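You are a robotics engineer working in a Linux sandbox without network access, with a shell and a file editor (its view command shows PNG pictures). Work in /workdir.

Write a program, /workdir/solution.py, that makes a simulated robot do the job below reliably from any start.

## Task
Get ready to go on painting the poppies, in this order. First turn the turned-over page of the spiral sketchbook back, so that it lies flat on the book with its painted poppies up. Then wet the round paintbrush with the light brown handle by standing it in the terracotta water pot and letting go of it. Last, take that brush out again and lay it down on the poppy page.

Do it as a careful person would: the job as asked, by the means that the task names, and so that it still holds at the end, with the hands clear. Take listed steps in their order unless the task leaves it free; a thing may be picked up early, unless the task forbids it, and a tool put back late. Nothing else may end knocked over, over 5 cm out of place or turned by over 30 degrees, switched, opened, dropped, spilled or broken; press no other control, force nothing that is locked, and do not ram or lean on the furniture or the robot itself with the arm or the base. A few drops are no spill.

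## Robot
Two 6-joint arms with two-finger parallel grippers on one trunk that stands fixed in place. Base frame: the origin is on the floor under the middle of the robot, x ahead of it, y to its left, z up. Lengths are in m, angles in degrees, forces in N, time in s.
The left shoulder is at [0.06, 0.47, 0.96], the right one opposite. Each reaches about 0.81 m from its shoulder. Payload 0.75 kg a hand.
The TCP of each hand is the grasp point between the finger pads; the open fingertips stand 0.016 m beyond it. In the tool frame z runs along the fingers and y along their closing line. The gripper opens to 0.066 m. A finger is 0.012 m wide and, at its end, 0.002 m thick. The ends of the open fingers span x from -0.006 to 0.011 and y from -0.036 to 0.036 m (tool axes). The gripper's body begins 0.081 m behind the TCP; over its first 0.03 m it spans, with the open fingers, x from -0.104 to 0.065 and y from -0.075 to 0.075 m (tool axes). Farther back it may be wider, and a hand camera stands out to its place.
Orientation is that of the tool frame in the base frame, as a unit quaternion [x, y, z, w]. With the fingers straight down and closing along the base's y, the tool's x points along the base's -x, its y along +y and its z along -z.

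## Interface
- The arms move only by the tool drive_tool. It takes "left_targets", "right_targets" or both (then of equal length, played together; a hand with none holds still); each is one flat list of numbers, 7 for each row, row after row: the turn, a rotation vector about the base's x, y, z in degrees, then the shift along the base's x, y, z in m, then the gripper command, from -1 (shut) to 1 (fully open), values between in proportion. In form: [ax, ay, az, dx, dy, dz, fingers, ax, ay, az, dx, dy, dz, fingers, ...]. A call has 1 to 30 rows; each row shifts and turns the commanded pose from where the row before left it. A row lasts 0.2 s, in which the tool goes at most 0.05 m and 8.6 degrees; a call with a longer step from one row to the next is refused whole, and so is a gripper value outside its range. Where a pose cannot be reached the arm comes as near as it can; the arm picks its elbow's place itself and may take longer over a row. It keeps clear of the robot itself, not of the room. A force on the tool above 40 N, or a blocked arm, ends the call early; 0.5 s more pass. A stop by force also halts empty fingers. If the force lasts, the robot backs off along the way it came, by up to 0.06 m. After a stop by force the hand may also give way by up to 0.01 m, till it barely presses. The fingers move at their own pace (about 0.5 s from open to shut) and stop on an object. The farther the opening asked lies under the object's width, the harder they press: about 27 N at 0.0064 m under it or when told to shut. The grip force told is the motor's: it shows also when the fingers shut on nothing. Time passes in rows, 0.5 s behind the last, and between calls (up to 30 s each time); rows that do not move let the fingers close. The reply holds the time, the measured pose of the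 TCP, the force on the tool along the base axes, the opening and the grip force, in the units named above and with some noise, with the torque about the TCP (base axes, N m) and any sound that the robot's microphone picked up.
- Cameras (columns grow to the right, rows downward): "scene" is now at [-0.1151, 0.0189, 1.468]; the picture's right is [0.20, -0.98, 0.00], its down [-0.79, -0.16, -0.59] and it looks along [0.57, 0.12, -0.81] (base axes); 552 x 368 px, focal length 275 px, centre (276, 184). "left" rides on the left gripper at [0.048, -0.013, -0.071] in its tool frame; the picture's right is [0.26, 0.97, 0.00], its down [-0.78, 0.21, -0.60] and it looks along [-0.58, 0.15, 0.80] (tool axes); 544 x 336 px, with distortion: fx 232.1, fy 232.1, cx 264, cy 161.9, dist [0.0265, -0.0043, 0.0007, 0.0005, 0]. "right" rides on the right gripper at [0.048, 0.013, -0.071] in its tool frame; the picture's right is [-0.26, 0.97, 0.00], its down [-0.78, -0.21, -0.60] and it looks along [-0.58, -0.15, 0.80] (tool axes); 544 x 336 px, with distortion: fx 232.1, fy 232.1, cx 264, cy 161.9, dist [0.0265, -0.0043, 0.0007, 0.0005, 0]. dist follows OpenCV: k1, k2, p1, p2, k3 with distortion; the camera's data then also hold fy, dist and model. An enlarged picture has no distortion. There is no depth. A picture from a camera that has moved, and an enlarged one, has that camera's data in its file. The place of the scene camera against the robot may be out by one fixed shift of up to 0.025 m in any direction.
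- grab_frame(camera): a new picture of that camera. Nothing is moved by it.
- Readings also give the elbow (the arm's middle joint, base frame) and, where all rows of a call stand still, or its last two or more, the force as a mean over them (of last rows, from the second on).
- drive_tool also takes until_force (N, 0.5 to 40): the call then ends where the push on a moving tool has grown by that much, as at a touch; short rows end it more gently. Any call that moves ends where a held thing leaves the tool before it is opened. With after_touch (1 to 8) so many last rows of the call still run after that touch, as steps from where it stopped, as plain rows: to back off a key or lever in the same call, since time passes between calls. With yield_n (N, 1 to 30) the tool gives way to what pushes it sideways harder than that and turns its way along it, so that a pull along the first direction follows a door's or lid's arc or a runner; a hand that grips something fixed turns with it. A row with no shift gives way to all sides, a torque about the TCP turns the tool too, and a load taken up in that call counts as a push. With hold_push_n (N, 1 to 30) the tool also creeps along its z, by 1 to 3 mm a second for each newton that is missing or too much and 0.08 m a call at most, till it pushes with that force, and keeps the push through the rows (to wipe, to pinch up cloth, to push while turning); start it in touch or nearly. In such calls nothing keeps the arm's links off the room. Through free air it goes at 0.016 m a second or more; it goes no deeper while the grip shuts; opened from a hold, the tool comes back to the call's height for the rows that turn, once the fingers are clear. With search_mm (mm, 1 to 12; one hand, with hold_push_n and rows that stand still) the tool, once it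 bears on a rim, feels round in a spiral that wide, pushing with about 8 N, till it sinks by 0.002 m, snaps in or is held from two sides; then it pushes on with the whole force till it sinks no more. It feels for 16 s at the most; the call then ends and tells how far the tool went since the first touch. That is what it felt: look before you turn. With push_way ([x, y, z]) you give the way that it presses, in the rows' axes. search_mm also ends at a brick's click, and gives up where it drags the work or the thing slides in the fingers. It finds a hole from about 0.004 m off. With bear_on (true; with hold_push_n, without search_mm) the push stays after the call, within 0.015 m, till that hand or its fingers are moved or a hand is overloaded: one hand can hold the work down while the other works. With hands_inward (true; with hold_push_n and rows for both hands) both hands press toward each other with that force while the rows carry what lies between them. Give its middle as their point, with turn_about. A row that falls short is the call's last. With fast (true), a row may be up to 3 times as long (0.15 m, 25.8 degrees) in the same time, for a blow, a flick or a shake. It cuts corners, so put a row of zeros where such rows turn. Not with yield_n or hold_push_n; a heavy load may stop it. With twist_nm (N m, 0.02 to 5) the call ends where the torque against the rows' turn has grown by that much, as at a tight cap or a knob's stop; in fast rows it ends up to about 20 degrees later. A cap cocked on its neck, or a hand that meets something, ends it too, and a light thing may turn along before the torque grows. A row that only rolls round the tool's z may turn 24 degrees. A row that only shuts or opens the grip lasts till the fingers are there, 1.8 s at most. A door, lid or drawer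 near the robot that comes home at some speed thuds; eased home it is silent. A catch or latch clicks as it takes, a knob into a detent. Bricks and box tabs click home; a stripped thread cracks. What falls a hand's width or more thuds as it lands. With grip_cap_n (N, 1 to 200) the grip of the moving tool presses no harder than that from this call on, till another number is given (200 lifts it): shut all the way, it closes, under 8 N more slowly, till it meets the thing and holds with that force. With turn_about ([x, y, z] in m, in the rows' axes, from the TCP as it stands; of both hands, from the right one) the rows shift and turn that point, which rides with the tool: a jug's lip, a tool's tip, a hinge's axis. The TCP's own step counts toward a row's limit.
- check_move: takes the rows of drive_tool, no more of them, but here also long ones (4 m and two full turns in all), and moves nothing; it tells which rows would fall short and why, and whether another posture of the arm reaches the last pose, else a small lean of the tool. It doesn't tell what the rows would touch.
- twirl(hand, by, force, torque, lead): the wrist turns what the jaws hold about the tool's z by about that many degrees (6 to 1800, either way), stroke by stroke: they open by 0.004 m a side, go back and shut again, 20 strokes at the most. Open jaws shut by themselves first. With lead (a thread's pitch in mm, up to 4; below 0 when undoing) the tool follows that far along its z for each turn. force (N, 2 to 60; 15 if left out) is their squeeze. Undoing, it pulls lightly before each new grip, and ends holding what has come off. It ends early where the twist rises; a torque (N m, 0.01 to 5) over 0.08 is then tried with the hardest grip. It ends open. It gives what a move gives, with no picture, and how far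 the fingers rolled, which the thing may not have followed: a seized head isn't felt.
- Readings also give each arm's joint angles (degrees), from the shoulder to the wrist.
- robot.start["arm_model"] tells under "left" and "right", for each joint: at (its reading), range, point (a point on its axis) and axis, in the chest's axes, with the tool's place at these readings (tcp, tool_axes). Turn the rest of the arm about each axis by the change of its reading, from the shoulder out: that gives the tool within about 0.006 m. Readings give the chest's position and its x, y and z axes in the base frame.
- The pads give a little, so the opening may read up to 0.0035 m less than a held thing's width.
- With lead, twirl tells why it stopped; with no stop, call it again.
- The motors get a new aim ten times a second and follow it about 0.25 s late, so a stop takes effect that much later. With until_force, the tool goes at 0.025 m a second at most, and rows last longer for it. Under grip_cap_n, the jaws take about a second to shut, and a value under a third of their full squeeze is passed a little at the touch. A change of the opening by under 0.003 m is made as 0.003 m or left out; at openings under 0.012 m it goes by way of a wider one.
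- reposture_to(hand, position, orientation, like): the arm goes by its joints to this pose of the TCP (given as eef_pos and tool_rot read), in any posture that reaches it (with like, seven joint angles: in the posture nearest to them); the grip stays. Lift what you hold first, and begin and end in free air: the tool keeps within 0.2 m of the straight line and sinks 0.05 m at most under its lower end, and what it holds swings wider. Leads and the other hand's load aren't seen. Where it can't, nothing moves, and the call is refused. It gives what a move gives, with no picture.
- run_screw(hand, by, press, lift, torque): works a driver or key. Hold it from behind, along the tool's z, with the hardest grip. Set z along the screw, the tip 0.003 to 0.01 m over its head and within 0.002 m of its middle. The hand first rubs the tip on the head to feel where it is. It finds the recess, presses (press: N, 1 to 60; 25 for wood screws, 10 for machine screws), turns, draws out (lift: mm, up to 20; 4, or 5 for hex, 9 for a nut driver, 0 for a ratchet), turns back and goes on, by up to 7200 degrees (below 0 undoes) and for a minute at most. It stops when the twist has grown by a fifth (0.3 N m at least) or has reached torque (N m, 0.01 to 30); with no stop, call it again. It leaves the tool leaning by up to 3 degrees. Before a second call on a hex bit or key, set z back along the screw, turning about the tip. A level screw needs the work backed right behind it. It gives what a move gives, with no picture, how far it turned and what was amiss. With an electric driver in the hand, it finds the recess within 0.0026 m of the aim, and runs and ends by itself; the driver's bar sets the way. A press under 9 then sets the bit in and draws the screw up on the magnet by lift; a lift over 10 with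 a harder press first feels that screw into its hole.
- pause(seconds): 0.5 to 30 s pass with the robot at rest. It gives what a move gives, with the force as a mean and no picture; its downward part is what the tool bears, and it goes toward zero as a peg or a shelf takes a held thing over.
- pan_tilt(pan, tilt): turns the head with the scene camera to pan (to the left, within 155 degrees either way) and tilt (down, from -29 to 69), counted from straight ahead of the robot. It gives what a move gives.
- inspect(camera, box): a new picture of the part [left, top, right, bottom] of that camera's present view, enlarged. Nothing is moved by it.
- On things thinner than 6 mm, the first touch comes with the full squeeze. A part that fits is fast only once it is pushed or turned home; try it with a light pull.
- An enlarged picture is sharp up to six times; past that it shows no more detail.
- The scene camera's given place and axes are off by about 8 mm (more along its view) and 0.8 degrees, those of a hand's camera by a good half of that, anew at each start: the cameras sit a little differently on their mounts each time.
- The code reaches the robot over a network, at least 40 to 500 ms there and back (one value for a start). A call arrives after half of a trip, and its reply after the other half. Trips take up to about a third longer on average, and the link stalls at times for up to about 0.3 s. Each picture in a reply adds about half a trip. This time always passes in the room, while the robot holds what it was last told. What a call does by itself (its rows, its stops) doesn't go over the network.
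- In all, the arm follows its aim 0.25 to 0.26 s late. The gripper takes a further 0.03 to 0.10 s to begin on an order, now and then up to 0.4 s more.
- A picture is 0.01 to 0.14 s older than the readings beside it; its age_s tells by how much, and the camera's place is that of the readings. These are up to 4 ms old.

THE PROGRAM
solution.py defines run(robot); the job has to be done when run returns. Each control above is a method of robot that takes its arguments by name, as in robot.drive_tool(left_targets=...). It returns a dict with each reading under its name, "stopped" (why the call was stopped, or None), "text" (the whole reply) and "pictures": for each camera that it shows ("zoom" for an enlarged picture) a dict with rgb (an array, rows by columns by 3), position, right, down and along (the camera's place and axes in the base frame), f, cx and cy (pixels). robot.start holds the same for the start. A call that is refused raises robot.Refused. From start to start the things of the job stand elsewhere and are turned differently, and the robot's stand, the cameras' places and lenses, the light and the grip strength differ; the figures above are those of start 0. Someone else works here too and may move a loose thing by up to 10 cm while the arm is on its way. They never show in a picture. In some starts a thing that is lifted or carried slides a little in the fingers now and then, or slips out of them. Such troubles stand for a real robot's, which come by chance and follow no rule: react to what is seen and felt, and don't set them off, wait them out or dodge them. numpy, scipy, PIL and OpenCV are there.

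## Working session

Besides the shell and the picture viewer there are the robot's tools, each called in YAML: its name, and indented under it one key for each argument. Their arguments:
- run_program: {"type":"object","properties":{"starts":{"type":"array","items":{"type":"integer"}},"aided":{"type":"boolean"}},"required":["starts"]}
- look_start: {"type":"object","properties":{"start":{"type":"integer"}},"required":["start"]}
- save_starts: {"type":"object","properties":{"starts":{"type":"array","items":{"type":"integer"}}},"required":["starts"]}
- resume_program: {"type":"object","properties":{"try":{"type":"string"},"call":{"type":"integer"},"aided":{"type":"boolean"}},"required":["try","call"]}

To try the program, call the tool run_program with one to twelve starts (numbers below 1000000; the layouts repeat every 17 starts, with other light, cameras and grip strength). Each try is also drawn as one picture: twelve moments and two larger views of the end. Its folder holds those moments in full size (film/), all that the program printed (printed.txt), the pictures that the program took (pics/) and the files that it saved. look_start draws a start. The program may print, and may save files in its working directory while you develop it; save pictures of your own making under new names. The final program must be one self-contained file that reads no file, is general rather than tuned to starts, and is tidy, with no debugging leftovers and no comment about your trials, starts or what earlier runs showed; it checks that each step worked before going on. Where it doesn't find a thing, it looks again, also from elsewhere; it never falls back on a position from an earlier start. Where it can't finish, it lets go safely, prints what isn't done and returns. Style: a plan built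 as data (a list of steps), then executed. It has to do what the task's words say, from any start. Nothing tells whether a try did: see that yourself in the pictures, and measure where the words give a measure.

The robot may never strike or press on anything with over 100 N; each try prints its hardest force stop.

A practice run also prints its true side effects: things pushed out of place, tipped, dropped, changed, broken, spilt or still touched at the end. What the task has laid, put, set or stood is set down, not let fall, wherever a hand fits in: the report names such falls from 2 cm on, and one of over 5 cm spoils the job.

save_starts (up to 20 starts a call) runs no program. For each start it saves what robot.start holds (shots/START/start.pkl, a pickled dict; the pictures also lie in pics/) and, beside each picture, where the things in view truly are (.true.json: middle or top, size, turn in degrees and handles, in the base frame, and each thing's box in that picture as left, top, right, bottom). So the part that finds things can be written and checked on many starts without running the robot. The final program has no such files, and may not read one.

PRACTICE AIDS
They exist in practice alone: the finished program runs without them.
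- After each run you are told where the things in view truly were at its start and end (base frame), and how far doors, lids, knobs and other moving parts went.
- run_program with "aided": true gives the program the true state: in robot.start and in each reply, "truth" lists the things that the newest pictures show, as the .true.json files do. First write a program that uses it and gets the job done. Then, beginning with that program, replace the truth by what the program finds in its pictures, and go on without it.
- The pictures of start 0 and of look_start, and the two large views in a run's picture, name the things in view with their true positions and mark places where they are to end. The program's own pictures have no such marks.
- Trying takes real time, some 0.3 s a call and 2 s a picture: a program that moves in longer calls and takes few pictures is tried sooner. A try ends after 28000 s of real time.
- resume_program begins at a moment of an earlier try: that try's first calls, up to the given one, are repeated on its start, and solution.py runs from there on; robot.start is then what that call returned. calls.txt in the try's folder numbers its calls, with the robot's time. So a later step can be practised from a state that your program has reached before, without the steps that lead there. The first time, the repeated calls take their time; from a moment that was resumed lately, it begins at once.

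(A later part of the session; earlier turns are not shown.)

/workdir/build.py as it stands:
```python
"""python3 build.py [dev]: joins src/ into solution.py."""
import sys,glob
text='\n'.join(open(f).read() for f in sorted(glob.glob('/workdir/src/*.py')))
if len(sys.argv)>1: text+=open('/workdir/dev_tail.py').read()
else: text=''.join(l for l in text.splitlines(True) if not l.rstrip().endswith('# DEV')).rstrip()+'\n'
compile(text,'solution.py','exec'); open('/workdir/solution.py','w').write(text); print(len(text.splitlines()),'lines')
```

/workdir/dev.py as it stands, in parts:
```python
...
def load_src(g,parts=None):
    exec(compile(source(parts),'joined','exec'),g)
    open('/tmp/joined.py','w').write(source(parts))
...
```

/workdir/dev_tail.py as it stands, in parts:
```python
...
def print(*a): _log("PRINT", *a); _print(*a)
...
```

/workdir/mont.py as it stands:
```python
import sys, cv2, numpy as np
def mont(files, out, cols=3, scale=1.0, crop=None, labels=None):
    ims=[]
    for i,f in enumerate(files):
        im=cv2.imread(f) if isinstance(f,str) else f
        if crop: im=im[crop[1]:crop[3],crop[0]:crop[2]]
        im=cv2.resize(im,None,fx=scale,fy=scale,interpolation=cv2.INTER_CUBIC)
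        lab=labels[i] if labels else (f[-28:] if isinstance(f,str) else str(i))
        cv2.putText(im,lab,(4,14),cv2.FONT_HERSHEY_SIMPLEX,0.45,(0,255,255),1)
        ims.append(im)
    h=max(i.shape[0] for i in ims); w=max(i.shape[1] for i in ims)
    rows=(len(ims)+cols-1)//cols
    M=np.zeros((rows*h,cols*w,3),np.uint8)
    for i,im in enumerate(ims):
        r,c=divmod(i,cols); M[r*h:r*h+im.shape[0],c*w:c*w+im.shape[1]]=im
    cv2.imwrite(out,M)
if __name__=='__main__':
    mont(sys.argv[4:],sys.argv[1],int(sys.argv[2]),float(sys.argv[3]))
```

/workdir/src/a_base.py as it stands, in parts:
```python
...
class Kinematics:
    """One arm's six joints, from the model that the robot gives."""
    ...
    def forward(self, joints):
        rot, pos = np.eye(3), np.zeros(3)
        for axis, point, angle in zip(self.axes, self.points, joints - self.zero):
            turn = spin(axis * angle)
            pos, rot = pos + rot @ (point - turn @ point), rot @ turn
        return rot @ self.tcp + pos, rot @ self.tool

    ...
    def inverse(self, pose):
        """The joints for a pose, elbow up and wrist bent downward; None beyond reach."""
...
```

```bash
cd /workdir; for s in 7 ; do echo "#### $s"; grep -E "misfit|table" runs/011_start$s/log.txt | cut -c1-250; sed -n '/== bring the page/,/Traceback/p' runs/011_start$s/log.txt | grep -v -E "open_to|rivals|find_pot|follow" | cut -c1-150; done
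```

```text
#### 7
  50.8 #30  misfit 0.2482 errors [-0.3  0.1 -0.2  0.5 -0.4  0.   0.5 -0.5 -0.1 -0.1  0.4  2.1  0.1  0.1  0.3  0.6 -0.1  1.4  0. ] play 1.1562 fingers [-0.3 -0.4 -0.2 -0.2  0.2  0.2  0.2  0.2]
  50.8 #30  table 0.7504 [-0.5  0.1 -0.4  1.1 -0.7  0. ]
  81.5 #48  == bring the page down with the right hand
  88.2 #49      TRUTH poppy page [0.412, 0.059, 0.863] None None 113.6
  90.2 #50      TRUTH poppy page [0.412, 0.059, 0.863] None None 113.5
  91.2 #51      TRUTH poppy page [0.413, 0.058, 0.863] None None 113.5
  92.2 #52    r settle miss [ 0.2 -0.3  1.7] turn 0.3 lead [ 2.8 -0.4 -3.4] q [ 88.  14. 112. -80.  49. -88.]
  93.8 #53      TRUTH poppy page [0.413, 0.058, 0.863] None None 113.4
  98.6 #54      TRUTH poppy page [0.487, -0.079, 0.793] None None 14.5
 100.4 #55      TRUTH poppy page [0.488, -0.08, 0.786] None None 10.9
 101.4 #56      TRUTH poppy page [0.489, -0.081, 0.782] None None 8.6
 101.4 #56    r settle miss [ 0.6  1.2 -1.5] turn 0.7 lead [ 3.9  5.2 -0.8] q [  58.   30.  128. -124.   46.   45.]
 104.2 #57      TRUTH poppy page [0.49, -0.082, 0.765] None None -0.0
 104.2 #57      HEARD heard: thud
 120.8 #68  find_book [8] hinge [441.3  17.1 761.4] yaw -61.6 ang 0.0 [0.4, 0.41, 0.32, 0.84] 
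 120.8 #69  fit_standing [11] mid [ 513.7 -411.   826.9] az -105.8 el 56.6 score 0.088 
 120.8 #69  fit_lying [12] mid [ 558.4 -290.8  753.9] az -0.2 el 0.0 score 0.661 
 120.8 #69  == lay the brush ready to be taken by its handle
 132.6 #71    r settle miss [-1.2 -0.4  0.9] turn 0.2 lead [2.7 3.5 4.8] q [19. 53. 50. -1. 78. 18.]
 132.6 #73  fit_lying [13] mid [ 558.2 -290.7  753.9] az -0.5 el 0.0 score 1.004 
 137.3 #76    down [ 5.   2.4 -4.8] lead [7.2 3.6 3.7] F [-23.6  -7.9   4.4]
 138.1 #77    down [-0.5  0.5 -1.6] lead [4.7 3.1 4. ] F [-22.7  -7.6   3.2]
 138.9 #78    down [-0.8  0.3 -0.4] lead [4.1 3.3 3.2] F [-25.9  -9.4   4.7]
 139.7 #79    down [-0.9  0.3 -0.3] lead [3.5 3.4 1.3] F [-6.  -1.4  5.8]
 140.5 #80    down [-1.   0.2 -0.2] lead [ 2.8  3.5 -0.6] F [12.   3.8  8.1]
 141.7 #81      TRUTH round paintbrush [0.553, -0.291, 0.753] -91.0 90 
 143.3 #82      TRUTH round paintbrush [0.541, -0.295, 0.787] -91.0 93 
 149.1 #83      TRUTH round paintbrush [0.563, -0.289, 0.844] 30.0 87 
 150.7 #84      TRUTH round paintbrush [0.554, -0.292, 0.772] 30.0 90 
 151.5 #85      TRUTH round paintbrush [0.553, -0.293, 0.762] 30.0 90 
 151.5 #85    down [ 1.4  0.7 -8.6] lead [1.2 0.4 0.2] F [4.1 1.5 5.2]
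 152.3 #86      TRUTH round paintbrush [0.551, -0.293, 0.755] 30.0 90 
 152.3 #86    down [ 2.7  1.2 -1.6] lead [3.3 1.4 2. ] F [-7.6 -4.1  4.8]
 153.1 #87      TRUTH round paintbrush [0.552, -0.293, 0.753] 30.0 90 
 153.1 #87    down [ 1.6  1.  -0.1] lead [3.8 1.9 1.5] F [-17.1  -7.4   9.1]
 153.8 #88      TRUTH round paintbrush [0.553, -0.293, 0.753] 30.0 90 
 153.8 #88    down [0.8 0.5 0.1] lead [ 3.9  1.9 -0.3] F [-17.2  -8.9  13.1]
 154.6 #89      TRUTH round paintbrush [0.556, -0.291, 0.754] 30.0 90 
 154.6 #89    down [-2.  -0.8  0.2] lead [ 1.6  0.9 -2.2] F [-17.   -8.5  12.1]
 157.1 #90      TRUTH round paintbrush [0.556, -0.291, 0.753] 30.0 90 
 158.5 #91      TRUTH round paintbrush [0.555, -0.291, 0.753] 31.0 90 
 158.5 #91  == take the brush by its handle
 166.6 #98    r settle miss [1.4 1.2 5.8] turn 0.2 lead [ 6.2  2.5 25.2] q [ 34.  44.  71. -23.  69. -77.]
 166.6 #100 fit_lying [14] mid [ 561.  -293.9  753.9] az 119.8 el 0.0 score 0.793 
 170.2 #103   down [ 1.9 -0.5 -7. ] lead [ 3.  -0.7  3.1] F [-2.4 -1.9  4.5]
 171.0 #104   down [ 0.2 -2.2 -4.2] lead [ 2.4 -2.7  1.7] F [0.5 1.9 5.3]
 171.8 #105   down [ 0.6 -1.1 -0.7] lead [ 2.9 -2.9  2.7] F [-0.6  0.2  4.8]
 172.6 #106   down [ 0.4 -1.1 -0.6] lead [ 3.  -3.6  0.8] F [ 3.5  4.9 10.3]
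 173.4 #107   down [ 0.2 -1.2 -0.6] lead [ 3.1 -4.3 -1.2] F [-5.5 -1.  11.9]
 174.6 #108     TRUTH round paintbrush [0.554, -0.293, 0.754] 29.0 90 
 176.0 #109     TRUTH round paintbrush [0.547, -0.298, 0.785] 29.0 90 
 176.0 #109 == stand the brush in the pot and let go of it
 180.8 #110     TRUTH round paintbrush [0.496, -0.368, 0.944] -31.0 13 
 181.8 #111     TRUTH round paintbrush [0.497, -0.372, 0.944] -31.0 13 
 181.8 #111   r settle miss [-0.1  0.1  2.5] turn 0.4 lead [ 1.  -3.3  5.2] q [  -7.    7.  111.   66.   58. -103.]
 181.8 #113 fit_held [15] mid [54.3 -0.7 33.5] az 180.0 el -19.1 score 0.747 [ 1.2  0.9  1.2 -0.7]
 181.8 #114     TRUTH round paintbrush [0.497, -0.372, 0.945] -31.0 13 
 186.2 #115     TRUTH round paintbrush [0.498, -0.36, 0.829] -31.0 39 
 187.2 #116     TRUTH round paintbrush [0.503, -0.359, 0.827] -31.0 39 
 187.2 #116   r settle miss [ 0.5 -0.1  0.2] turn 0.3 lead [5.  0.5 6.5] q [  7.  21. 102.  36.  44. -78.]
 189.7 #117     TRUTH round paintbrush [0.503, -0.365, 0.816] -14.0 43 
 195.7 #123 fit_standing [18] mid [ 507.7 -366.6  817.2] az 55.8 el 45.7 score 0.752 
 195.7 #123 == take the brush out again
 199.7 #125   r settle miss [ 0.4 -0.8  1.8] turn 0.5 lead [ 3.6 -0.2  7.4] q [  7.  17. 101.  25.  49. -64.]
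 199.7 #128 fit_standing [20] mid [ 508.1 -366.5  817.4] az 56.1 el 45.7 score 0.763 
 205.7 #132   r settle miss [-0.8  0.7  1.4] turn 0.3 lead [ 1.9 -2.3  7.1] q [  9.  24. 100.  27.  43. -66.]
 206.9 #133     TRUTH round paintbrush [0.504, -0.366, 0.816] -14.0 43 
 210.1 #134     TRUTH round paintbrush [0.495, -0.371, 0.926] 1.0 24 
 210.1 #134     TRUTH terracotta water pot [0.48, -0.397, 0.795] 165.0 0 
 210.1 #134 == lay the brush on the poppy page
 216.9 #135     TRUTH round paintbrush [0.489, -0.077, 0.867] 84.0 99 
 217.9 #136     TRUTH round paintbrush [0.484, -0.083, 0.822] 85.0 96 
 218.9 #137     TRUTH round paintbrush [0.487, -0.079, 0.828] 85.0 96 
 218.9 #137   r settle miss [ 0.4 -0.3  3.3] turn 0.6 lead [ 3.2  2.5 11.5] q [  52.   38.   80.  -21.   52. -118.]
 218.9 #138     TRUTH round paintbrush [0.486, -0.079, 0.828] 85.0 97 
 218.9 #139     TRUTH round paintbrush [0.486, -0.079, 0.829] 85.0 97 
 218.9 #139 fit_held [21] mid [49.9 -1.8 38.4] az 180.0 el -35.8 score 0.182 [-15.9   2.6  -1.   -1.8]
 218.9 #140     TRUTH round paintbrush [0.487, -0.079, 0.829] 85.0 97 
 218.9 #140 find_book [22] hinge [485.9  41.  761.4] yaw 114.1 ang 0.0 [0.43, 0.31, 0.07, 0.37] 
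 226.6 #141     TRUTH round paintbrush [0.375, 0.035, 0.892] -57.0 62 
 231.3 #142     TRUTH round paintbrush [0.41, 0.128, 0.824] 160.0 96 
 232.3 #143     TRUTH round paintbrush [0.412, 0.131, 0.831] 159.0 97 
 232.3 #143   r settle miss [-0.5 -0.1  2.3] turn 0.9 lead [ 0.9  2.6 10.3] q [ 56.  58.  43.   7.  63. 158.]
 232.3 #145 fit_held [23] mid [56.3  0.6 23.3] az 180.0 el -14.6 score 0.424 [5.2 1.7 2.3 0.6]
 232.3 #146 find_book [24] None [0.06, 0.39, 0.05, 0.37] [0.82, 0.17, 0.15] 
 232.3 #146 PRINT Could not lay the brush on the poppy page: the sketchbook is not where it was
 235.1 #147     TRUTH round paintbrush [0.411, 0.132, 0.915] 161.0 96 
 243.4 #148     TRUTH round paintbrush [0.418, -0.036, 0.851] -4.0 65 
 248.4 #149     TRUTH round paintbrush [0.492, -0.048, 0.804] 89.0 91 
 249.6 #150     TRUTH round paintbrush [0.492, -0.047, 0.777] 89.0 91 
 250.4 #151     TRUTH round paintbrush [0.493, -0.047, 0.778] 89.0 91 
 250.4 #151     TRUTH sketchbook [0.484, -0.071, 0.761] -61.0 0 
 250.4 #151   down [  1.9  -1.6 -15.4] lead [ 3.6 -2.2 -4.8] F [-14.4 -15.   15.4]
 251.2 #152     TRUTH poppy page [0.494, -0.08, 0.765] None None -0.0
 251.2 #152     TRUTH round paintbrush [0.496, -0.044, 0.778] 88.0 92 
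 251.2 #152     TRUTH sketchbook [0.488, -0.069, 0.761] -62.0 0 
 251.2 #152   down [ -1.8  -3.9 -15.4] lead [  1.   -5.4 -14. ] F [-15.3 -16.3  21. ]
 252.0 #153     TRUTH poppy page [0.497, -0.077, 0.765] None None -0.0
 252.0 #153     TRUTH round paintbrush [0.5, -0.042, 0.779] 88.0 93 
 252.0 #153     TRUTH sketchbook [0.491, -0.066, 0.761] -62.0 0 
 252.0 #153   down [ -5.3  -6.8 -15. ] lead [ -3.5 -10.6 -22.9] F [-1.3  5.1 28.4]
 252.8 #154     TRUTH round paintbrush [0.5, -0.041, 0.779] 87.0 93 
 252.8 #154   down [ -5.4  -6.8 -14.9] lead [0. 0. 0.] F [-11.1  -9.7  29.9]
 253.6 #155   down [ -5.5  -6.7 -14.8] lead [-3.3 -4.  -8.8] F [ 4.6 11.3 37.2]
 254.5 #156     TRUTH round paintbrush [0.5, -0.041, 0.78] 87.0 94 
 254.5 #156     STOPPED stopped in row 1 (right hand): the force on the tool passed its limit at 45 N (the readings are from after the stop); the comm
 254.5 #156 Traceback (most recent call last):
```

View /workdir/runs/011_start7/film.png

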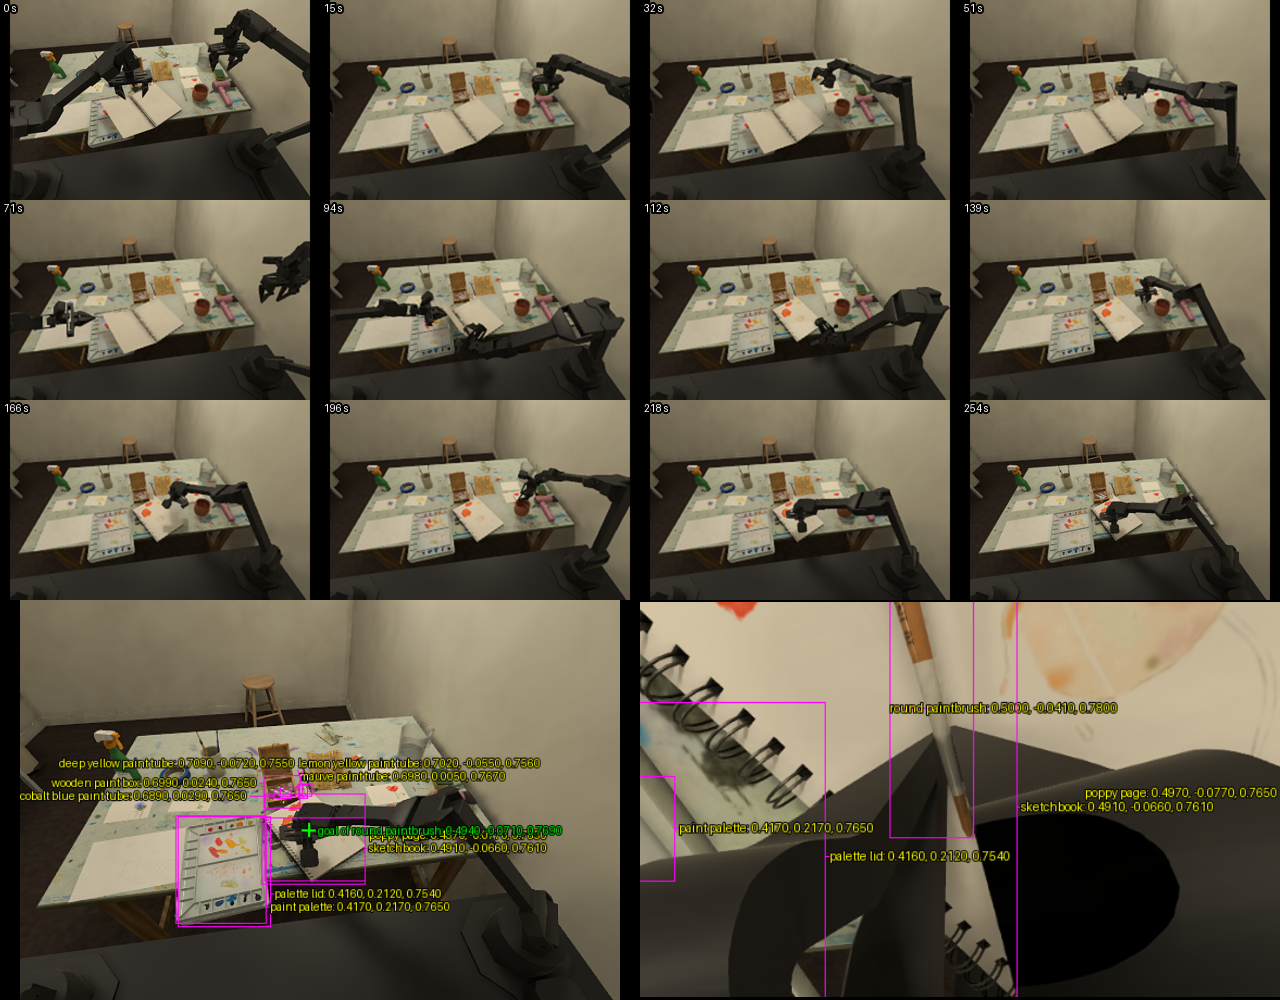

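```bash
cd /workdir; cat > t20.py <<'EOF'
from dev import *
load_src(globals())
np.set_printoptions(precision=2,suppress=True,linewidth=220)
def samples(run):
    start,L=pickle.load(open(f'runs/{run}/lag.pkl','rb')); kin=Kinematics(start,'right'); out=[]
    for side,t,before,aims,reading,joints,force,w in L:
        if side!='right' or not aims: continue
        Q=[kin.inverse(p) for p in [before[0]]+aims]; q=kin.inverse(reading); q0=kin.inverse(before[1])
        if q is None or q0 is None or any(x is None for x in Q): continue
        out.append((t,np.array(Q),q0,q,joints,kin))
    return out
def levers(kin,q,pt=-0.13):
    def z(q): p,r=kin.forward(q); return (p+pt*r[:,2])[2]
    return np.array([(z(q+0.01*e)-z(q))/np.radians(0.01) for e in np.eye(6)])
if __name__=='__main__':
  for run in ('011_start7','011_start10','011_start13'):
    S=samples(run); print(run,len(S), 'ik vs joints',np.std([s[3]-s[4] for s in S],0))
    for j in range(6):
        A=[];b=[]
        for t,Q,q0,q,_,kin in S:
            d=Q[-1,j]-Q[max(len(Q)-3,0),j]
            if abs(d)>2.5 and abs(q[j]-q0[j])>1: A.append([np.sign(d),levers(kin,q)[j],1]); b.append(Q[-1,j]-q[j])
        A=np.array(A);b=np.array(b); 
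        c=np.linalg.lstsq(A[:,:2],b,rcond=None)[0]
        print('  joint',j,'n',len(b),'friction %.2f sag %.2f'%tuple(c),'res %.2f'%np.std(A[:,:2]@c-b),'range',np.percentile(b,[0,50,100]))
EOF
python3 t20.py
```

```text
011_start7 73 ik vs joints [0.04 0.05 0.08 0.06 0.08 0.07]
  joint 0 n 10 friction -0.03 sag 0.00 res 0.46 range [-0.64 -0.08  0.95]
  joint 1 n 23 friction 0.98 sag 2.07 res 0.66 range [-2.62 -0.29  1.54]
  joint 2 n 12 friction 0.16 sag 3.13 res 1.28 range [-2.89 -1.01  1.86]
  joint 3 n 12 friction 0.43 sag 15.24 res 1.04 range [-3.1  -0.47  0.77]
  joint 4 n 15 friction 0.05 sag -16.22 res 0.88 range [-1.13  0.42  1.95]
  joint 5 n 20 friction 0.02 sag -9313.02 res 0.87 range [-1.18  0.53  2.85]
011_start10 91 ik vs joints [0.04 0.05 0.08 0.08 0.08 0.09]
  joint 0 n 9 friction -0.10 sag 0.00 res 0.51 range [-0.45  0.51  1.07]
  joint 1 n 27 friction 1.02 sag 0.97 res 0.54 range [-2.89  0.16  1.35]
  joint 2 n 14 friction 0.19 sag 1.11 res 1.26 range [-2.63 -0.03  2.08]
  joint 3 n 9 friction 0.68 sag 14.33 res 1.10 range [-3.61 -1.23  0.3 ]
  joint 4 n 24 friction -0.07 sag 31.65 res 1.27 range [-3.1  -0.65  1.42]
  joint 5 n 21 friction -0.19 sag -20394.14 res 1.17 range [-1.46  0.68  3.53]
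011_start13 123 ik vs joints [0.04 0.05 0.09 0.07 0.09 0.09]
  joint 0 n 16 friction 0.50 sag 0.00 res 1.38 range [-5.68  0.07  0.75]
  joint 1 n 35 friction 1.05 sag 1.84 res 0.69 range [-2.76 -0.08  1.46]
  joint 2 n 20 friction 0.96 sag -3.13 res 2.23 range [-1.82  0.16  6.36]
  joint 3 n 9 friction 0.48 sag 21.93 res 1.02 range [-2.63 -0.82  1.54]
  joint 4 n 35 friction 0.51 sag 176.65 res 1.86 range [-6.97 -1.5   0.94]
  joint 5 n 32 friction -0.20 sag -2308.84 res 1.41 range [-5.34 -0.13  2.39]
```

```bash
cd /workdir; cat > t21.py <<'EOF'
from t20 import *
import sys
S=samples(sys.argv[1])
for t,Q,q0,q,_,kin in S[int(sys.argv[2]):int(sys.argv[3])]:
    print('%6.1f'%t,'n%2d'%(len(Q)-1),'daim',(Q[-1]-Q[max(len(Q)-3,0)]).round(1),'dq',(q-q0).round(1),'lag',(Q[-1]-q).round(2),'q',q.round())
EOF
python3 t21.py 011_start7 0 50 | tr -s ' ' | sed 's/\[ /[/g'
```

```text
 6.5 n 8 daim [-5.2 -4. 3.3 0. 0.7 -5.2] dq [-32.2 -23.6 19.2 0.5 3.9 -31.9] lag [0.95 -0.48 0.46 -0.37 0.07 0.75] q [-10. -31. 107. 0. 104. -10.]
 8.1 n 4 daim [0.4 -0.3 0.3 -0.2 0. 0.4] dq [-0.8 -0. 0. 0.5 -0. -0.6] lag [1.78 -0.44 0.41 -0.86 0.1 1.34] q [-11. -32. 107. 1. 104. -11.]
 14.1 n 9 daim [2.7 4.8 -1.1 -0.1 -3.6 2.7] dq [19. 32.6 -6.6 -0.4 -25.6 18.3] lag [0.16 0.74 -1.36 -0.39 0.32 0.47] q [8. 1. 101. 0. 79. 7.]
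 18.4 n 7 daim [1.6 4.6 -4.7 -2.3 -3.4 5.4] dq [7.9 22.9 -21.7 -12.1 -18. 27.5] lag [0.08 0.34 -1.59 0.25 0.89 -0.25] q [16. 24. 79. -12. 61. 35.]
 24.1 n14 daim [0.2 -0.2 0.2 0.5 0.1 -6.3] dq [1.7 -0.1 3.2 7.5 1.1 -75.7] lag [0.39 -1.8 -0.25 -0.93 0.13 0.39] q [17. 24. 82. -4. 62. -41.]
 31.5 n23 daim [0. 0.6 -0.8 1.5 -0.5 -6.1] dq [0.2 12.7 -16.7 29.5 -7.6 -127.2] lag [0.02 -0.53 0.76 1.06 -2.35 -1.18] q [17. 37. 65. 25. 54. -168.]
 44.3 n48 daim [0.3 -0.3 0.3 -0.6 0.4 6.1] dq [15.4 -11. 14.9 -29. 18.1 281.8] lag [-0.39 -2.25 0.39 0.95 -0.42 -0.63] q [33. 26. 80. -4. 72. 114.]
 49.7 n 8 daim [2.1 0.3 -1.1 -3.4 -0.4 -7. ] dq [13. 1.6 -5.5 -21.2 -2.5 -40.7] lag [-0.14 0.56 -1.63 0.77 0.31 -0.97] q [46. 27. 75. -25. 70. 73.]
 57.6 n17 daim [-3.7 -4. 2.2 1.6 2.4 -5.5] dq [-55.5 -58.6 33.1 24.4 35.1 -83.4] lag [0.62 -0.8 0.51 -0.5 0.24 0.62] q [-10. -31. 108. -1. 105. -10.]
 90.2 n19 daim [5.7 4.7 0.2 -4.7 -3.2 -4.6] dq [97.7 45.1 3. -76.6 -54.1 -81.6] lag [-0.2 0.38 1.16 -3.1 -1.07 2.85] q [88. 14. 111. -77. 51. -92.]
 91.2 n 1 daim [-0.2 0.5 0.7 -2.1 -0.6 2. ] dq [0.1 0.6 0.3 -1.6 -0.4 1.3] lag [-0.49 0.3 1.57 -3.64 -1.28 3.59] q [88. 14. 111. -79. 50. -91.]
 92.2 n 1 daim [-0.3 -0.1 0.6 -1.1 -0.4 1.1] dq [-0.4 -0.1 1.1 -1.8 -1. 2.1] lag [-0.41 0.26 1.12 -2.92 -0.68 2.63] q [88. 14. 112. -81. 49. -88.]
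 93.8 n 4 daim [-3.4 4.7 -3.8 -2.6 -2.6 0.7] dq [-6.7 8.6 -6.6 -2.8 -4.7 -0.9] lag [-0.51 0.52 -0.41 -2.88 -0.98 2.67] q [81. 23. 105. -83. 44. -89.]
 98.6 n20 daim [-0.8 4.5 -0.7 -2.8 2.3 13.2] dq [-23. 4.2 24.2 -42.5 -0.9 114.9] lag [0.02 1.16 -0.41 -0.58 1.78 1.16] q [58. 27. 130. -126. 44. 26.]
 100.4 n 5 daim [0.2 0.6 -0.8 1.6 0.8 6.9] dq [0.2 0.3 -0.7 4.1 0.4 16.7] lag [0.33 1.38 -1.07 -0.5 1.92 1.13] q [58. 27. 129. -122. 44. 42.]
 101.4 n 1 daim [0.1 2.7 -1.4 -1.2 1.8 2. ] dq [0.1 2.6 -1.1 -1.7 1.8 2.4] lag [0.41 1.54 -1.38 -0.01 1.9 0.7 ] q [58. 30. 128. -123. 46. 45.]
 104.2 n10 daim [0.8 -0.4 1.3 0.3 0.7 0.8] dq [3.4 -0.4 6. 0.3 3.4 4. ] lag [0.68 -0.27 -0.58 0.47 2.01 0.85] q [62. 30. 134. -123. 49. 49.]
 105.5 n 3 daim [1.6 -8. 2.8 5.7 -1.9 -6.4] dq [2.1 -11.9 4.4 8. -2.4 -8.7] lag [0.88 -0.34 -0.4 0.45 1.57 0.58] q [64. 18. 138. -115. 47. 40.]
 120.8 n21 daim [-3.9 19.4 -1.6 6. 3.1 -2.6] dq [-72.8 -50.4 -30.5 114.6 58.6 -49.3] lag [-0.21 0.77 0.12 -0.51 -0.25 -0.21] q [-9. -33. 108. -1. 105. -9.]
 131.7 n19 daim [1.6 5. -3.4 -0. -1.6 1.6] dq [27.3 84.9 -55.3 -0.3 -28.5 27.4] lag [0.35 0.81 -2.41 -0.19 1.14 0.46] q [19. 52. 53. -1. 77. 18.]
 132.6 n 1 daim [0.3 1. -2.6 -0.1 1.4 0.3] dq [0.3 1.2 -2.9 -0.1 1.2 0.3] lag [0.33 0.62 -2.13 -0.24 1.34 0.5 ] q [19. 53. 50. -1. 78. 18.]
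 136.6 n 2 daim [-0.3 2.1 4.6 0.1 -6.4 -0.1] dq [-0. 1.3 5.4 -0.1 -7. 0.2] lag [0.07 1.37 -2.89 0.02 1.95 0.19] q [19. 55. 55. -1. 71. 19.]
 137.3 n 1 daim [0. 1.9 -1.4 0. -0.3 0.1] dq [-0. 1.8 -0.7 0.1 -0.2 0.1] lag [0.13 1.44 -3.65 -0.05 1.87 0.19] q [19. 56. 55. -1. 71. 19.]
 138.1 n 1 daim [0. 1. -1.4 -0. 0.2 0. ] dq [0. 1.4 -2.2 -0. 0.3 0.1] lag [0.16 1.05 -2.92 -0.04 1.8 0.11] q [19. 58. 52. -1. 71. 19.]
 138.9 n 1 daim [0. 0.1 0.2 -0. -0.3 0. ] dq [-0. 0.3 -0.3 0.2 0.1 -0.2] lag [0.25 0.89 -2.44 -0.2 1.4 0.32] q [19. 58. 52. -1. 71. 19.]
 139.7 n 1 daim [0.1 0. 0.3 -0.1 -0.4 0.1] dq [0. -0. 0.1 -0.2 -0.1 0.1] lag [0.26 0.96 -2.2 -0.11 1.11 0.3 ] q [19. 58. 52. -1. 71. 19.]
 140.5 n 1 daim [0. 0.1 0.3 -0. -0.4 0. ] dq [0. 0. -0.1 0. 0. 0. ] lag [0.29 0.97 -1.83 -0.12 0.72 0.35] q [19. 58. 52. -1. 71. 19.]
 143.3 n 4 daim [0.1 -2.4 -1.3 0.1 3.7 -0. ] dq [0. -3.7 0.9 0.2 5.3 -0.1] lag [0.24 -1.53 -2.62 -0.01 1.67 0.09] q [19. 54. 53. -1. 76. 19.]
 149.1 n21 daim [0.3 9.4 0.9 -0. -0.4 -6. ] dq [4.8 -10.8 8.6 2.9 1.6 -116.6] lag [1.21 -1.15 8.7 -3. -9.55 1.95] q [23. 44. 62. 2. 78. -98.]
 150.7 n 4 daim [0.6 1.7 4.3 -1.6 -7. 1.2] dq [1.1 2.7 10. -2.7 -14.8 1.5] lag [0.08 -0.17 0.05 -0.3 0.21 0.47] q [25. 46. 72. -1. 63. -96.]
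 151.5 n 1 daim [0. 1.1 0.2 -0.1 -1.3 0.2] dq [0. 0.8 0.7 -0.2 -1.2 0.1] lag [0.08 0.17 -0.38 -0.26 0.14 0.54] q [25. 47. 72. -1. 62. -96.]
 152.3 n 1 daim [0. 0.7 -0.2 -0.1 -0.5 0.1] dq [-0. 0.7 0.1 0.2 -0.4 -0.1] lag [0.15 0.12 -0.69 -0.47 0.08 0.8 ] q [25. 48. 72. -1. 61. -96.]
 153.1 n 1 daim [0. 0.4 -0.4 -0.1 -0.2 0.2] dq [0. 0.3 -0.3 -0.1 -0.1 0.6] lag [0.18 0.21 -0.77 -0.49 -0.06 0.37] q [25. 48. 72. -1. 61. -96.]
 153.8 n 1 daim [0. 0.3 -0.2 -0.1 -0.3 -0.1] dq [0.1 0. 0. -0.2 -0.3 0.1] lag [0.13 0.52 -0.98 -0.33 -0.03 0.25] q [25. 48. 72. -1. 61. -96.]
 154.6 n 1 daim [0. 0.3 -0.1 0. -0.2 -0.1] dq [-0. 0.3 -0.6 0. -0.1 -0. ] lag [0.13 0.49 -0.49 -0.33 -0.12 0.18] q [25. 48. 72. -1. 61. -96.]
 158.5 n 3 daim [0.1 -3.8 -1.2 -0.3 5.2 0. ] dq [0. -3.5 -0.2 -0.2 6.6 0.1] lag [0.02 -2.43 -1.03 -0.15 0.97 -0.08] q [25. 45. 71. -1. 67. -96.]
 161.7 n 5 daim [3.1 1.6 -0. -7.2 0.6 5.9] dq [9.5 -0.2 0.3 -21.4 1. 17.8] lag [-0.15 -0.93 -0.43 -0.16 0.68 -0.01] q [34. 45. 71. -22. 69. -78.]
 162.7 n 1 daim [-0.2 -0.7 -0.7 -0. 0.9 -0.3] dq [0.1 -0. -0.1 -0.1 0.6 0. ] lag [-0.37 -1.59 -0.99 -0.05 0.96 -0.34] q [34. 45. 71. -23. 69. -78.]
 163.6 n 1 daim [-0.2 -0.5 -0.8 0.1 0.6 -0.3] dq [-0.2 -0. -0.3 0. 0.6 -0.7] lag [-0.34 -2.1 -1.43 -0. 0.95 -0.01] q [34. 44. 71. -23. 70. -79.]
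 164.6 n 1 daim [0.1 -0.4 0.6 -0.1 -0.9 0.7] dq [-0. -0. -0. 0.1 -0.4 0.7] lag [-0.19 -2.41 -0.84 -0.24 0.42 -0.01] q [34. 44. 71. -22. 70. -78.]
 165.6 n 1 daim [0.1 -0.4 0.8 -0.2 -0.8 0.3] dq [0. -0.2 0.3 -0.3 -0.9 0.2] lag [-0.13 -2.61 -0.4 -0.17 0.5 0.08] q [34. 44. 71. -23. 69. -78.]
 166.6 n 1 daim [0.1 -0.3 0.5 -0. -0.2 0.1] dq [-0. -0.4 0.6 -0. -0.1 0.1] lag [-0.06 -2.52 -0.44 -0.21 0.42 0.07] q [34. 44. 71. -23. 69. -77.]
 169.4 n 2 daim [-0.1 5.9 1.1 -0.5 -4.3 1.4] dq [-0. 3.8 0.6 -0.5 -3.8 1.3] lag [-0.13 -0.41 0.08 -0.11 -0.18 -0.05] q [34. 48. 72. -23. 65. -76.]
 170.2 n 1 daim [-0.1 1.1 0. -0.3 -1.2 0.5] dq [0. 1. 0. -0.2 -1. 0.3] lag [-0.22 -0.35 0.03 -0.18 -0.37 0.11] q [34. 49. 72. -24. 64. -76.]
 171.0 n 1 daim [-0.1 0.5 -0.1 -0.2 -0.6 0.3] dq [-0. 0.1 0.3 -0.1 -1.3 0.3] lag [-0.29 0.01 -0.32 -0.27 0.35 0.03] q [34. 49. 72. -24. 63. -75.]
 171.8 n 1 daim [-0.1 0.3 -0. -0.1 -0.1 0.1] dq [-0. 0.4 -0. -0.2 -0.1 0.1] lag [-0.36 -0.12 -0.3 -0.21 0.32 0.09] q [34. 49. 72. -24. 63. -75.]
 172.6 n 1 daim [-0.1 0.3 -0.1 -0.1 -0.1 0.1] dq [0. -0. 0.1 -0.1 -0.2 0.1] lag [-0.43 0.19 -0.5 -0.18 0.41 0.12] q [34. 49. 72. -24. 62. -75.]
 173.4 n 1 daim [-0.1 0.3 -0.1 -0. -0. 0.1] dq [-0. 0. -0.1 0. 0.1 0.1] lag [-0.49 0.42 -0.52 -0.23 0.31 0.16] q [34. 49. 72. -24. 62. -75.]
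 176.0 n 3 daim [-0.1 -3.8 -1.2 1. 4.6 -2.3] dq [-0.2 -3.3 -0.4 1.6 5.8 -3.2] lag [-0.01 -2.62 -0.9 -0.05 0.87 -0.29] q [34. 46. 72. -23. 68. -78.]
 180.8 n16 daim [-2.9 11.2 2.7 6.3 -0.7 -1.8] dq [-40.4 -39.5 38.9 88.5 -10.3 -25.7] lag [-0.64 0.07 -0.58 -0.08 0.83 -0.06] q [-6. 6. 111. 66. 58. -103.]
```

run_program:
  starts: [7]

```text
start 7: the program ran to its end; ended at 102 s after 65 calls; force stops 0; side effects: none; picture: runs/012_start7/film.png
truly, at the start (base frame, m): poppy page middle [0.387, 0.105, 0.811], turned to 152.0 degrees (shut 0.0, open 160.0); round paintbrush middle [0.552, -0.29, 0.753], turned -90.0 degrees; terracotta water pot middle [0.494, -0.381, 0.795], turned 162.0 degrees; sketchbook middle [0.484, -0.072, 0.761], turned -61.0 degrees; palette lid middle [0.416, 0.212, 0.754], turned -84.0 degrees; paint palette middle [0.417, 0.217, 0.765], turned -84.0 degrees; cordless hair dryer middle [0.486, -0.589, 0.779], turned -90.0 degrees
truly, at the end (base frame, m): poppy page middle [0.387, 0.105, 0.811], turned to 152.0 degrees (shut 0.0, open 160.0); round paintbrush middle [0.553, -0.289, 0.753], turned 30.0 degrees; terracotta water pot middle [0.494, -0.381, 0.795], turned 162.0 degrees; sketchbook middle [0.484, -0.072, 0.761], turned -61.0 degrees; poppy study card middle [0.65, -0.38, 0.75], turned -86.0 degrees; deep yellow paint tube middle [0.707, -0.073, 0.755], turned -75.0 degrees; orange paint tube middle [0.687, -0.045, 0.754], turned -82.0 degrees; lemon yellow paint tube middle [0.702, -0.056, 0.757], turned -80.0 degrees; blank watercolour card middle [0.78, -0.39, 0.75], turned -93.0 degrees; bamboo slats middle [0.821, -0.239, 0.763], turned to 62.3 degrees (shut 62.0, open 0.0);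 bamboo slats middle [0.821, -0.25, 0.757], turned to 115.5 degrees (shut 115.0, open 0.0); bamboo slats middle [0.821, -0.246, 0.751], turned to -0.0 degrees (shut 30.0, open 0.0); bamboo slats middle [0.821, -0.22, 0.764], turned to 2.3 degrees (shut 30.0, open 0.0); bamboo slats middle [0.821, -0.224, 0.751], turned to 0.0 degrees (shut 30.0, open 0.0); cordless hair dryer middle [0.486, -0.589, 0.779], turned -90.0 degrees; bamboo slats middle [0.821, -0.203, 0.759], turned to 33.7 degrees (shut 34.0, open 0.0)
truly, parts that move: poppy page turns from 0 (shut) to 160 (open) degrees: 152 at the start, 152 to 152 on the way, 152 at the end; dryer switch slides from 0 (shut) to 12 (open) mm: -0 at the start, -0 to -0 on the way, -0 at the end; bamboo slats turns from 115 (shut) to 0 (open) degrees: 115.5 at the start, 115.5 to 115.5 on the way, 115.5 at the end; bamboo slats turns from 62 (shut) to 0 (open) degrees: 62.3 at the start, 62.3 to 62.3 on the way, 62.3 at the end; bamboo slats turns from 30 (shut) to 0 (open) degrees: 2.3 at the start, 2.3 to 2.3 on the way, 2.3 at the end; bamboo slats turns from 30 (shut) to 0 (open) degrees: 0 at the start, 0 to 0 on the way, 0 at the end; bamboo slats turns from 34 (shut) to 0 (open) degrees: 33.7 at the start, 33.7 to 33.7 on the way, 33.7 at the end; bamboo slats turns from 30 (shut) to 0 (open) degrees: -0 at the start, -0 to -0 on the way, -0 at the end
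```

```bash
cd /workdir && ls && wc -l src/*.py dev_tail.py build.py && cat runs/012_start7/log.txt | head -150
```

```text
b_cam_old.py
build.py
cal.pkl
collect_tail.py
dev.py
dev_tail.py
kin.py
lib0.py
mont.py
pics
reg0.pkl
reg12.pkl
reg2.pkl
reg7.pkl
rooms.pkl
runs
shots
solution.py
src
start0
t1.py
t10.py
t11.py
t12.py
t13.py
t14.py
t15.py
t16.py
t17.py
t18.py
t19.py
t2.py
t20.py
t21.py
t3.py
t4.py
t5.py
t6.py
t7.py
t8.py
t9.py
view
vis.py
  262 src/a_base.py
  295 src/b_cam.py
  331 src/c_find.py
  242 src/d_plan.py
  349 src/e_job.py
   85 dev_tail.py
    6 build.py
 1570 total
   4.2 #1       TEXT ["left joints allow a turn about the tool's z of: [170.0, -180.0]"]
   6.5 #2       TEXT ["right joints allow a turn about the tool's z of: [180.0, -160.0]"]
   9.3 #11  find_book [0] hinge [417.   20.8 761. ] yaw -62.1 ang 145.1 [0.33, 0.66, 0.29, 0.42, 1.22] 
  13.7 #12      TEXT ["right joints allow a turn about the tool's z of: [160.0, -180.0]"]
  14.8 #14  marks 149
  18.0 #15      TEXT ["right joints allow a turn about the tool's z of: [140.0, -210.0]"]
  19.1 #17  marks 116
  23.5 #18      TEXT ["right joints allow a turn about the tool's z of: [210.0, -130.0]"]
  24.6 #20  marks 86
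  30.9 #21      TEXT ["right joints allow a turn about the tool's z of: [340.0, 0.0]"]
  32.0 #23  marks 50
  39.3 #24      TEXT ["right joints allow a turn about the tool's z of: [160.0, -180.0]"]
  43.7 #25      TEXT ["right joints allow a turn about the tool's z of: [60.0, -290.0]"]
  44.8 #27  marks 37
  49.0 #28      TEXT ["right joints allow a turn about the tool's z of: [100.0, -240.0]"]
  50.1 #30  marks 85
  50.1 #30  misfit 0.2462 errors [-0.2  0.  -0.1  0.5 -0.4  0.1  0.6 -0.5 -0.2 -0.1  0.3  2.1  0.1  0.2  0.3  0.6 -0.   1.5 -0. ] play 1.0318 fingers [-0.4 -0.2 -0.1 -0.   0.1  0.   0.2 -0.1]
  50.1 #30  table 0.7500 [-0.4  0.  -0.3  1.1 -0.8  0.2]
  52.5 #31    r open_to 66 -> 66.0
  56.7 #32      TEXT ["right joints allow a turn about the tool's z of: [180.0, -160.0]"]
  56.7 #38  find_book [2] hinge [438.6  17.2 761. ] yaw -61.3 ang 150.8 [0.39, 0.84, 0.26, 0.46, 1.64] 
  56.7 #38  find_pot [3] foot [ 497.2 -380.6  750. ] [0.98, 0.16, 0.15] 
  56.7 #38  find_lying [4] mid [ 556.9 -289.2  753.5] az -0.5 el 0.0 score 0.625 rivals [0.214, 0.18] 
  56.7 #39  fit_standing [5] mid [ 514.3 -408.5  826.6] az -104.1 el 54.2 score 0.085 
  56.7 #39  fit_lying [6] mid [ 556.8 -289.2  753.5] az -0.5 el 0.0 score 0.626 
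  68.8 #40      TEXT ["right joints allow a turn about the tool's z of: [330.0, -10.0]"]
  69.8 #41    r settle miss [ 0.3 -0.4  2. ] turn 1.2 lead [6.  1.9 2.1] q [  19.   52.   53.   -1.   77. -161.]
  69.8 #43  fit_lying [7] mid [ 555.8 -289.4  753.5] az -0.2 el 0.0 score 1.256 
  72.6 #44    r open_to 22 -> 22.2
  73.8 #45    r follow miss [ 1.5  0.  -1.2] w 22.2 F [4.8 2.2 5.1]
  74.6 #46    down [ 1.2  0.1 -9. ] lead [ 2.2  0.  -1.8] F [5.6 1.8 3.9]
  75.4 #47    down [ 0.5 -0.4 -4.5] lead [ 2.2 -0.4 -2.7] F [2.7 0.8 4.6]
  76.2 #48    down [ 0.4 -0.4 -1.2] lead [ 2.4 -0.7 -2.1] F [5.8 2.  6. ]
  77.0 #49    down [ 0.4 -0.2 -0.4] lead [ 2.6 -0.7 -3.3] F [10.6  3.6  9.8]
  77.7 #50    down [ 0.4 -0.2 -0.4] lead [ 2.9 -0.8 -5.3] F [-8.3 -2.2 11.3]
  78.5 #51    down [ 0.3 -0.2 -0.2] lead [ 3.  -1.  -7.1] F [10.2  4.8 15.4]
  79.7 #52    r open_to 0 -> 4.2
  81.1 #53    r follow miss [ 9.4  3.3 27.2] w 4.2 F [-0.1 -0.5 -7.8]
  87.7 #54      TEXT ["right joints allow a turn about the tool's z of: [160.0, -190.0]"]
  90.9 #55      TEXT ["right joints allow a turn about the tool's z of: [90.0, -260.0]"]
  92.3 #56    r follow miss [ 4.3  0.4 -3.6] w 4.2 F [2.3 2.2 6.7]
  93.1 #57    down [ 5.8  2.2 -6.9] lead [ 8.4  2.5 -1.1] F [-17.1  -6.6   3.9]
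  93.9 #58      TEXT ["right joints allow a turn about the tool's z of: [90.0, -250.0]"]
  93.9 #58    down [ 1.9  0.3 -2.9] lead [ 7.9  1.8 -1.2] F [-16.6  -6.3   4.2]
  94.7 #59    down [-1.7 -0.9 -1.1] lead [ 5.5  0.8 -1.4] F [-3.8 -1.   5.2]
  95.5 #60    down [-1.7 -0.8 -0.5] lead [ 4.4  0.3 -2.8] F [-2.9 -1.   8.4]
  96.2 #61    down [-1.8 -0.8 -0.5] lead [ 3.3 -0.2 -4.8] F [-16.9  -6.9   7.9]
  97.0 #62    down [-1.8 -0.8 -0.4] lead [ 2.2 -0.7 -6.7] F [-3.9  0.  10.5]
  98.6 #63    r open_to 22 -> 22.4
 100.0 #64      TEXT ["right joints allow a turn about the tool's z of: [90.0, -260.0]"]
 100.0 #64    r follow miss [ 9.1  4.9 24.5] w 22.2 F [-1.2 -0.3 -7.8]
 101.5 #65  clock: 101.5
left_eef_pos: [0.2779, 0.4825, 1.1287]
left_tool_rot: [0.0, 1.0, -0.012, -0.001]
left_ft_force: [1.8, -0.4, 0.1]
left_mean force: [1.04, -0.21, 0.51]
left_moment: [0.01, 0.02, 0.03]
left_width: 0.066
left_grip_force: 0.1
left_joint angles: [-4.6, -24.9, 0.0, 101.2, 1.5, 104.0, -4.3]
left_elbow: [-0.0121, 0.4641, 1.2569]
right_eef_pos: [0.5291, -0.2674, 0.8046]
right_tool_rot: [0.491, 0.871, -0.034, -0.006]
right_ft_force: [-1.2, -0.5, -7.6]
right_mean force: [-2.38, -1.09, -7.55]
right_moment: [0.22, -0.42, 0.01]
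right_width: 0.066
right_grip_force: 0.1
right_joint angles: [24.0, 44.3, 0.0, 71.1, -1.8, 68.0, 83.5]
right_elbow: [0.2902, -0.3669, 1.1331]
right joints allow a turn about the tool's z of: [90.0, -260.0]
chest position: [-0.0, 0.0002, 0.9599]
chest axes: [[1.0, 0.0, 0.0], [0.0, 1.0, 0.0], [0.0, 0.0, 1.0]]
head pan, tilt: [-8.1, 44.9]
 101.5 #65  ['stopped', 'text', 'clock', 'left_eef_pos', 'left_tool_rot', 'left_ft_force', 'left_mean force', 'left_moment', 'left_width', 'left_grip_force', 'left_joint angles', 'left_elbow', 'right_eef_pos', 'right_tool_rot', 'right_ft_force', 'right_mean force', 'right_moment', 'right_width', 'right_grip_force', 'right_joint angles', 'right_elbow', "right joints allow a turn about the tool's z of", 'chest position', 'chest axes', 'head pan, tilt', 'pictures']
```

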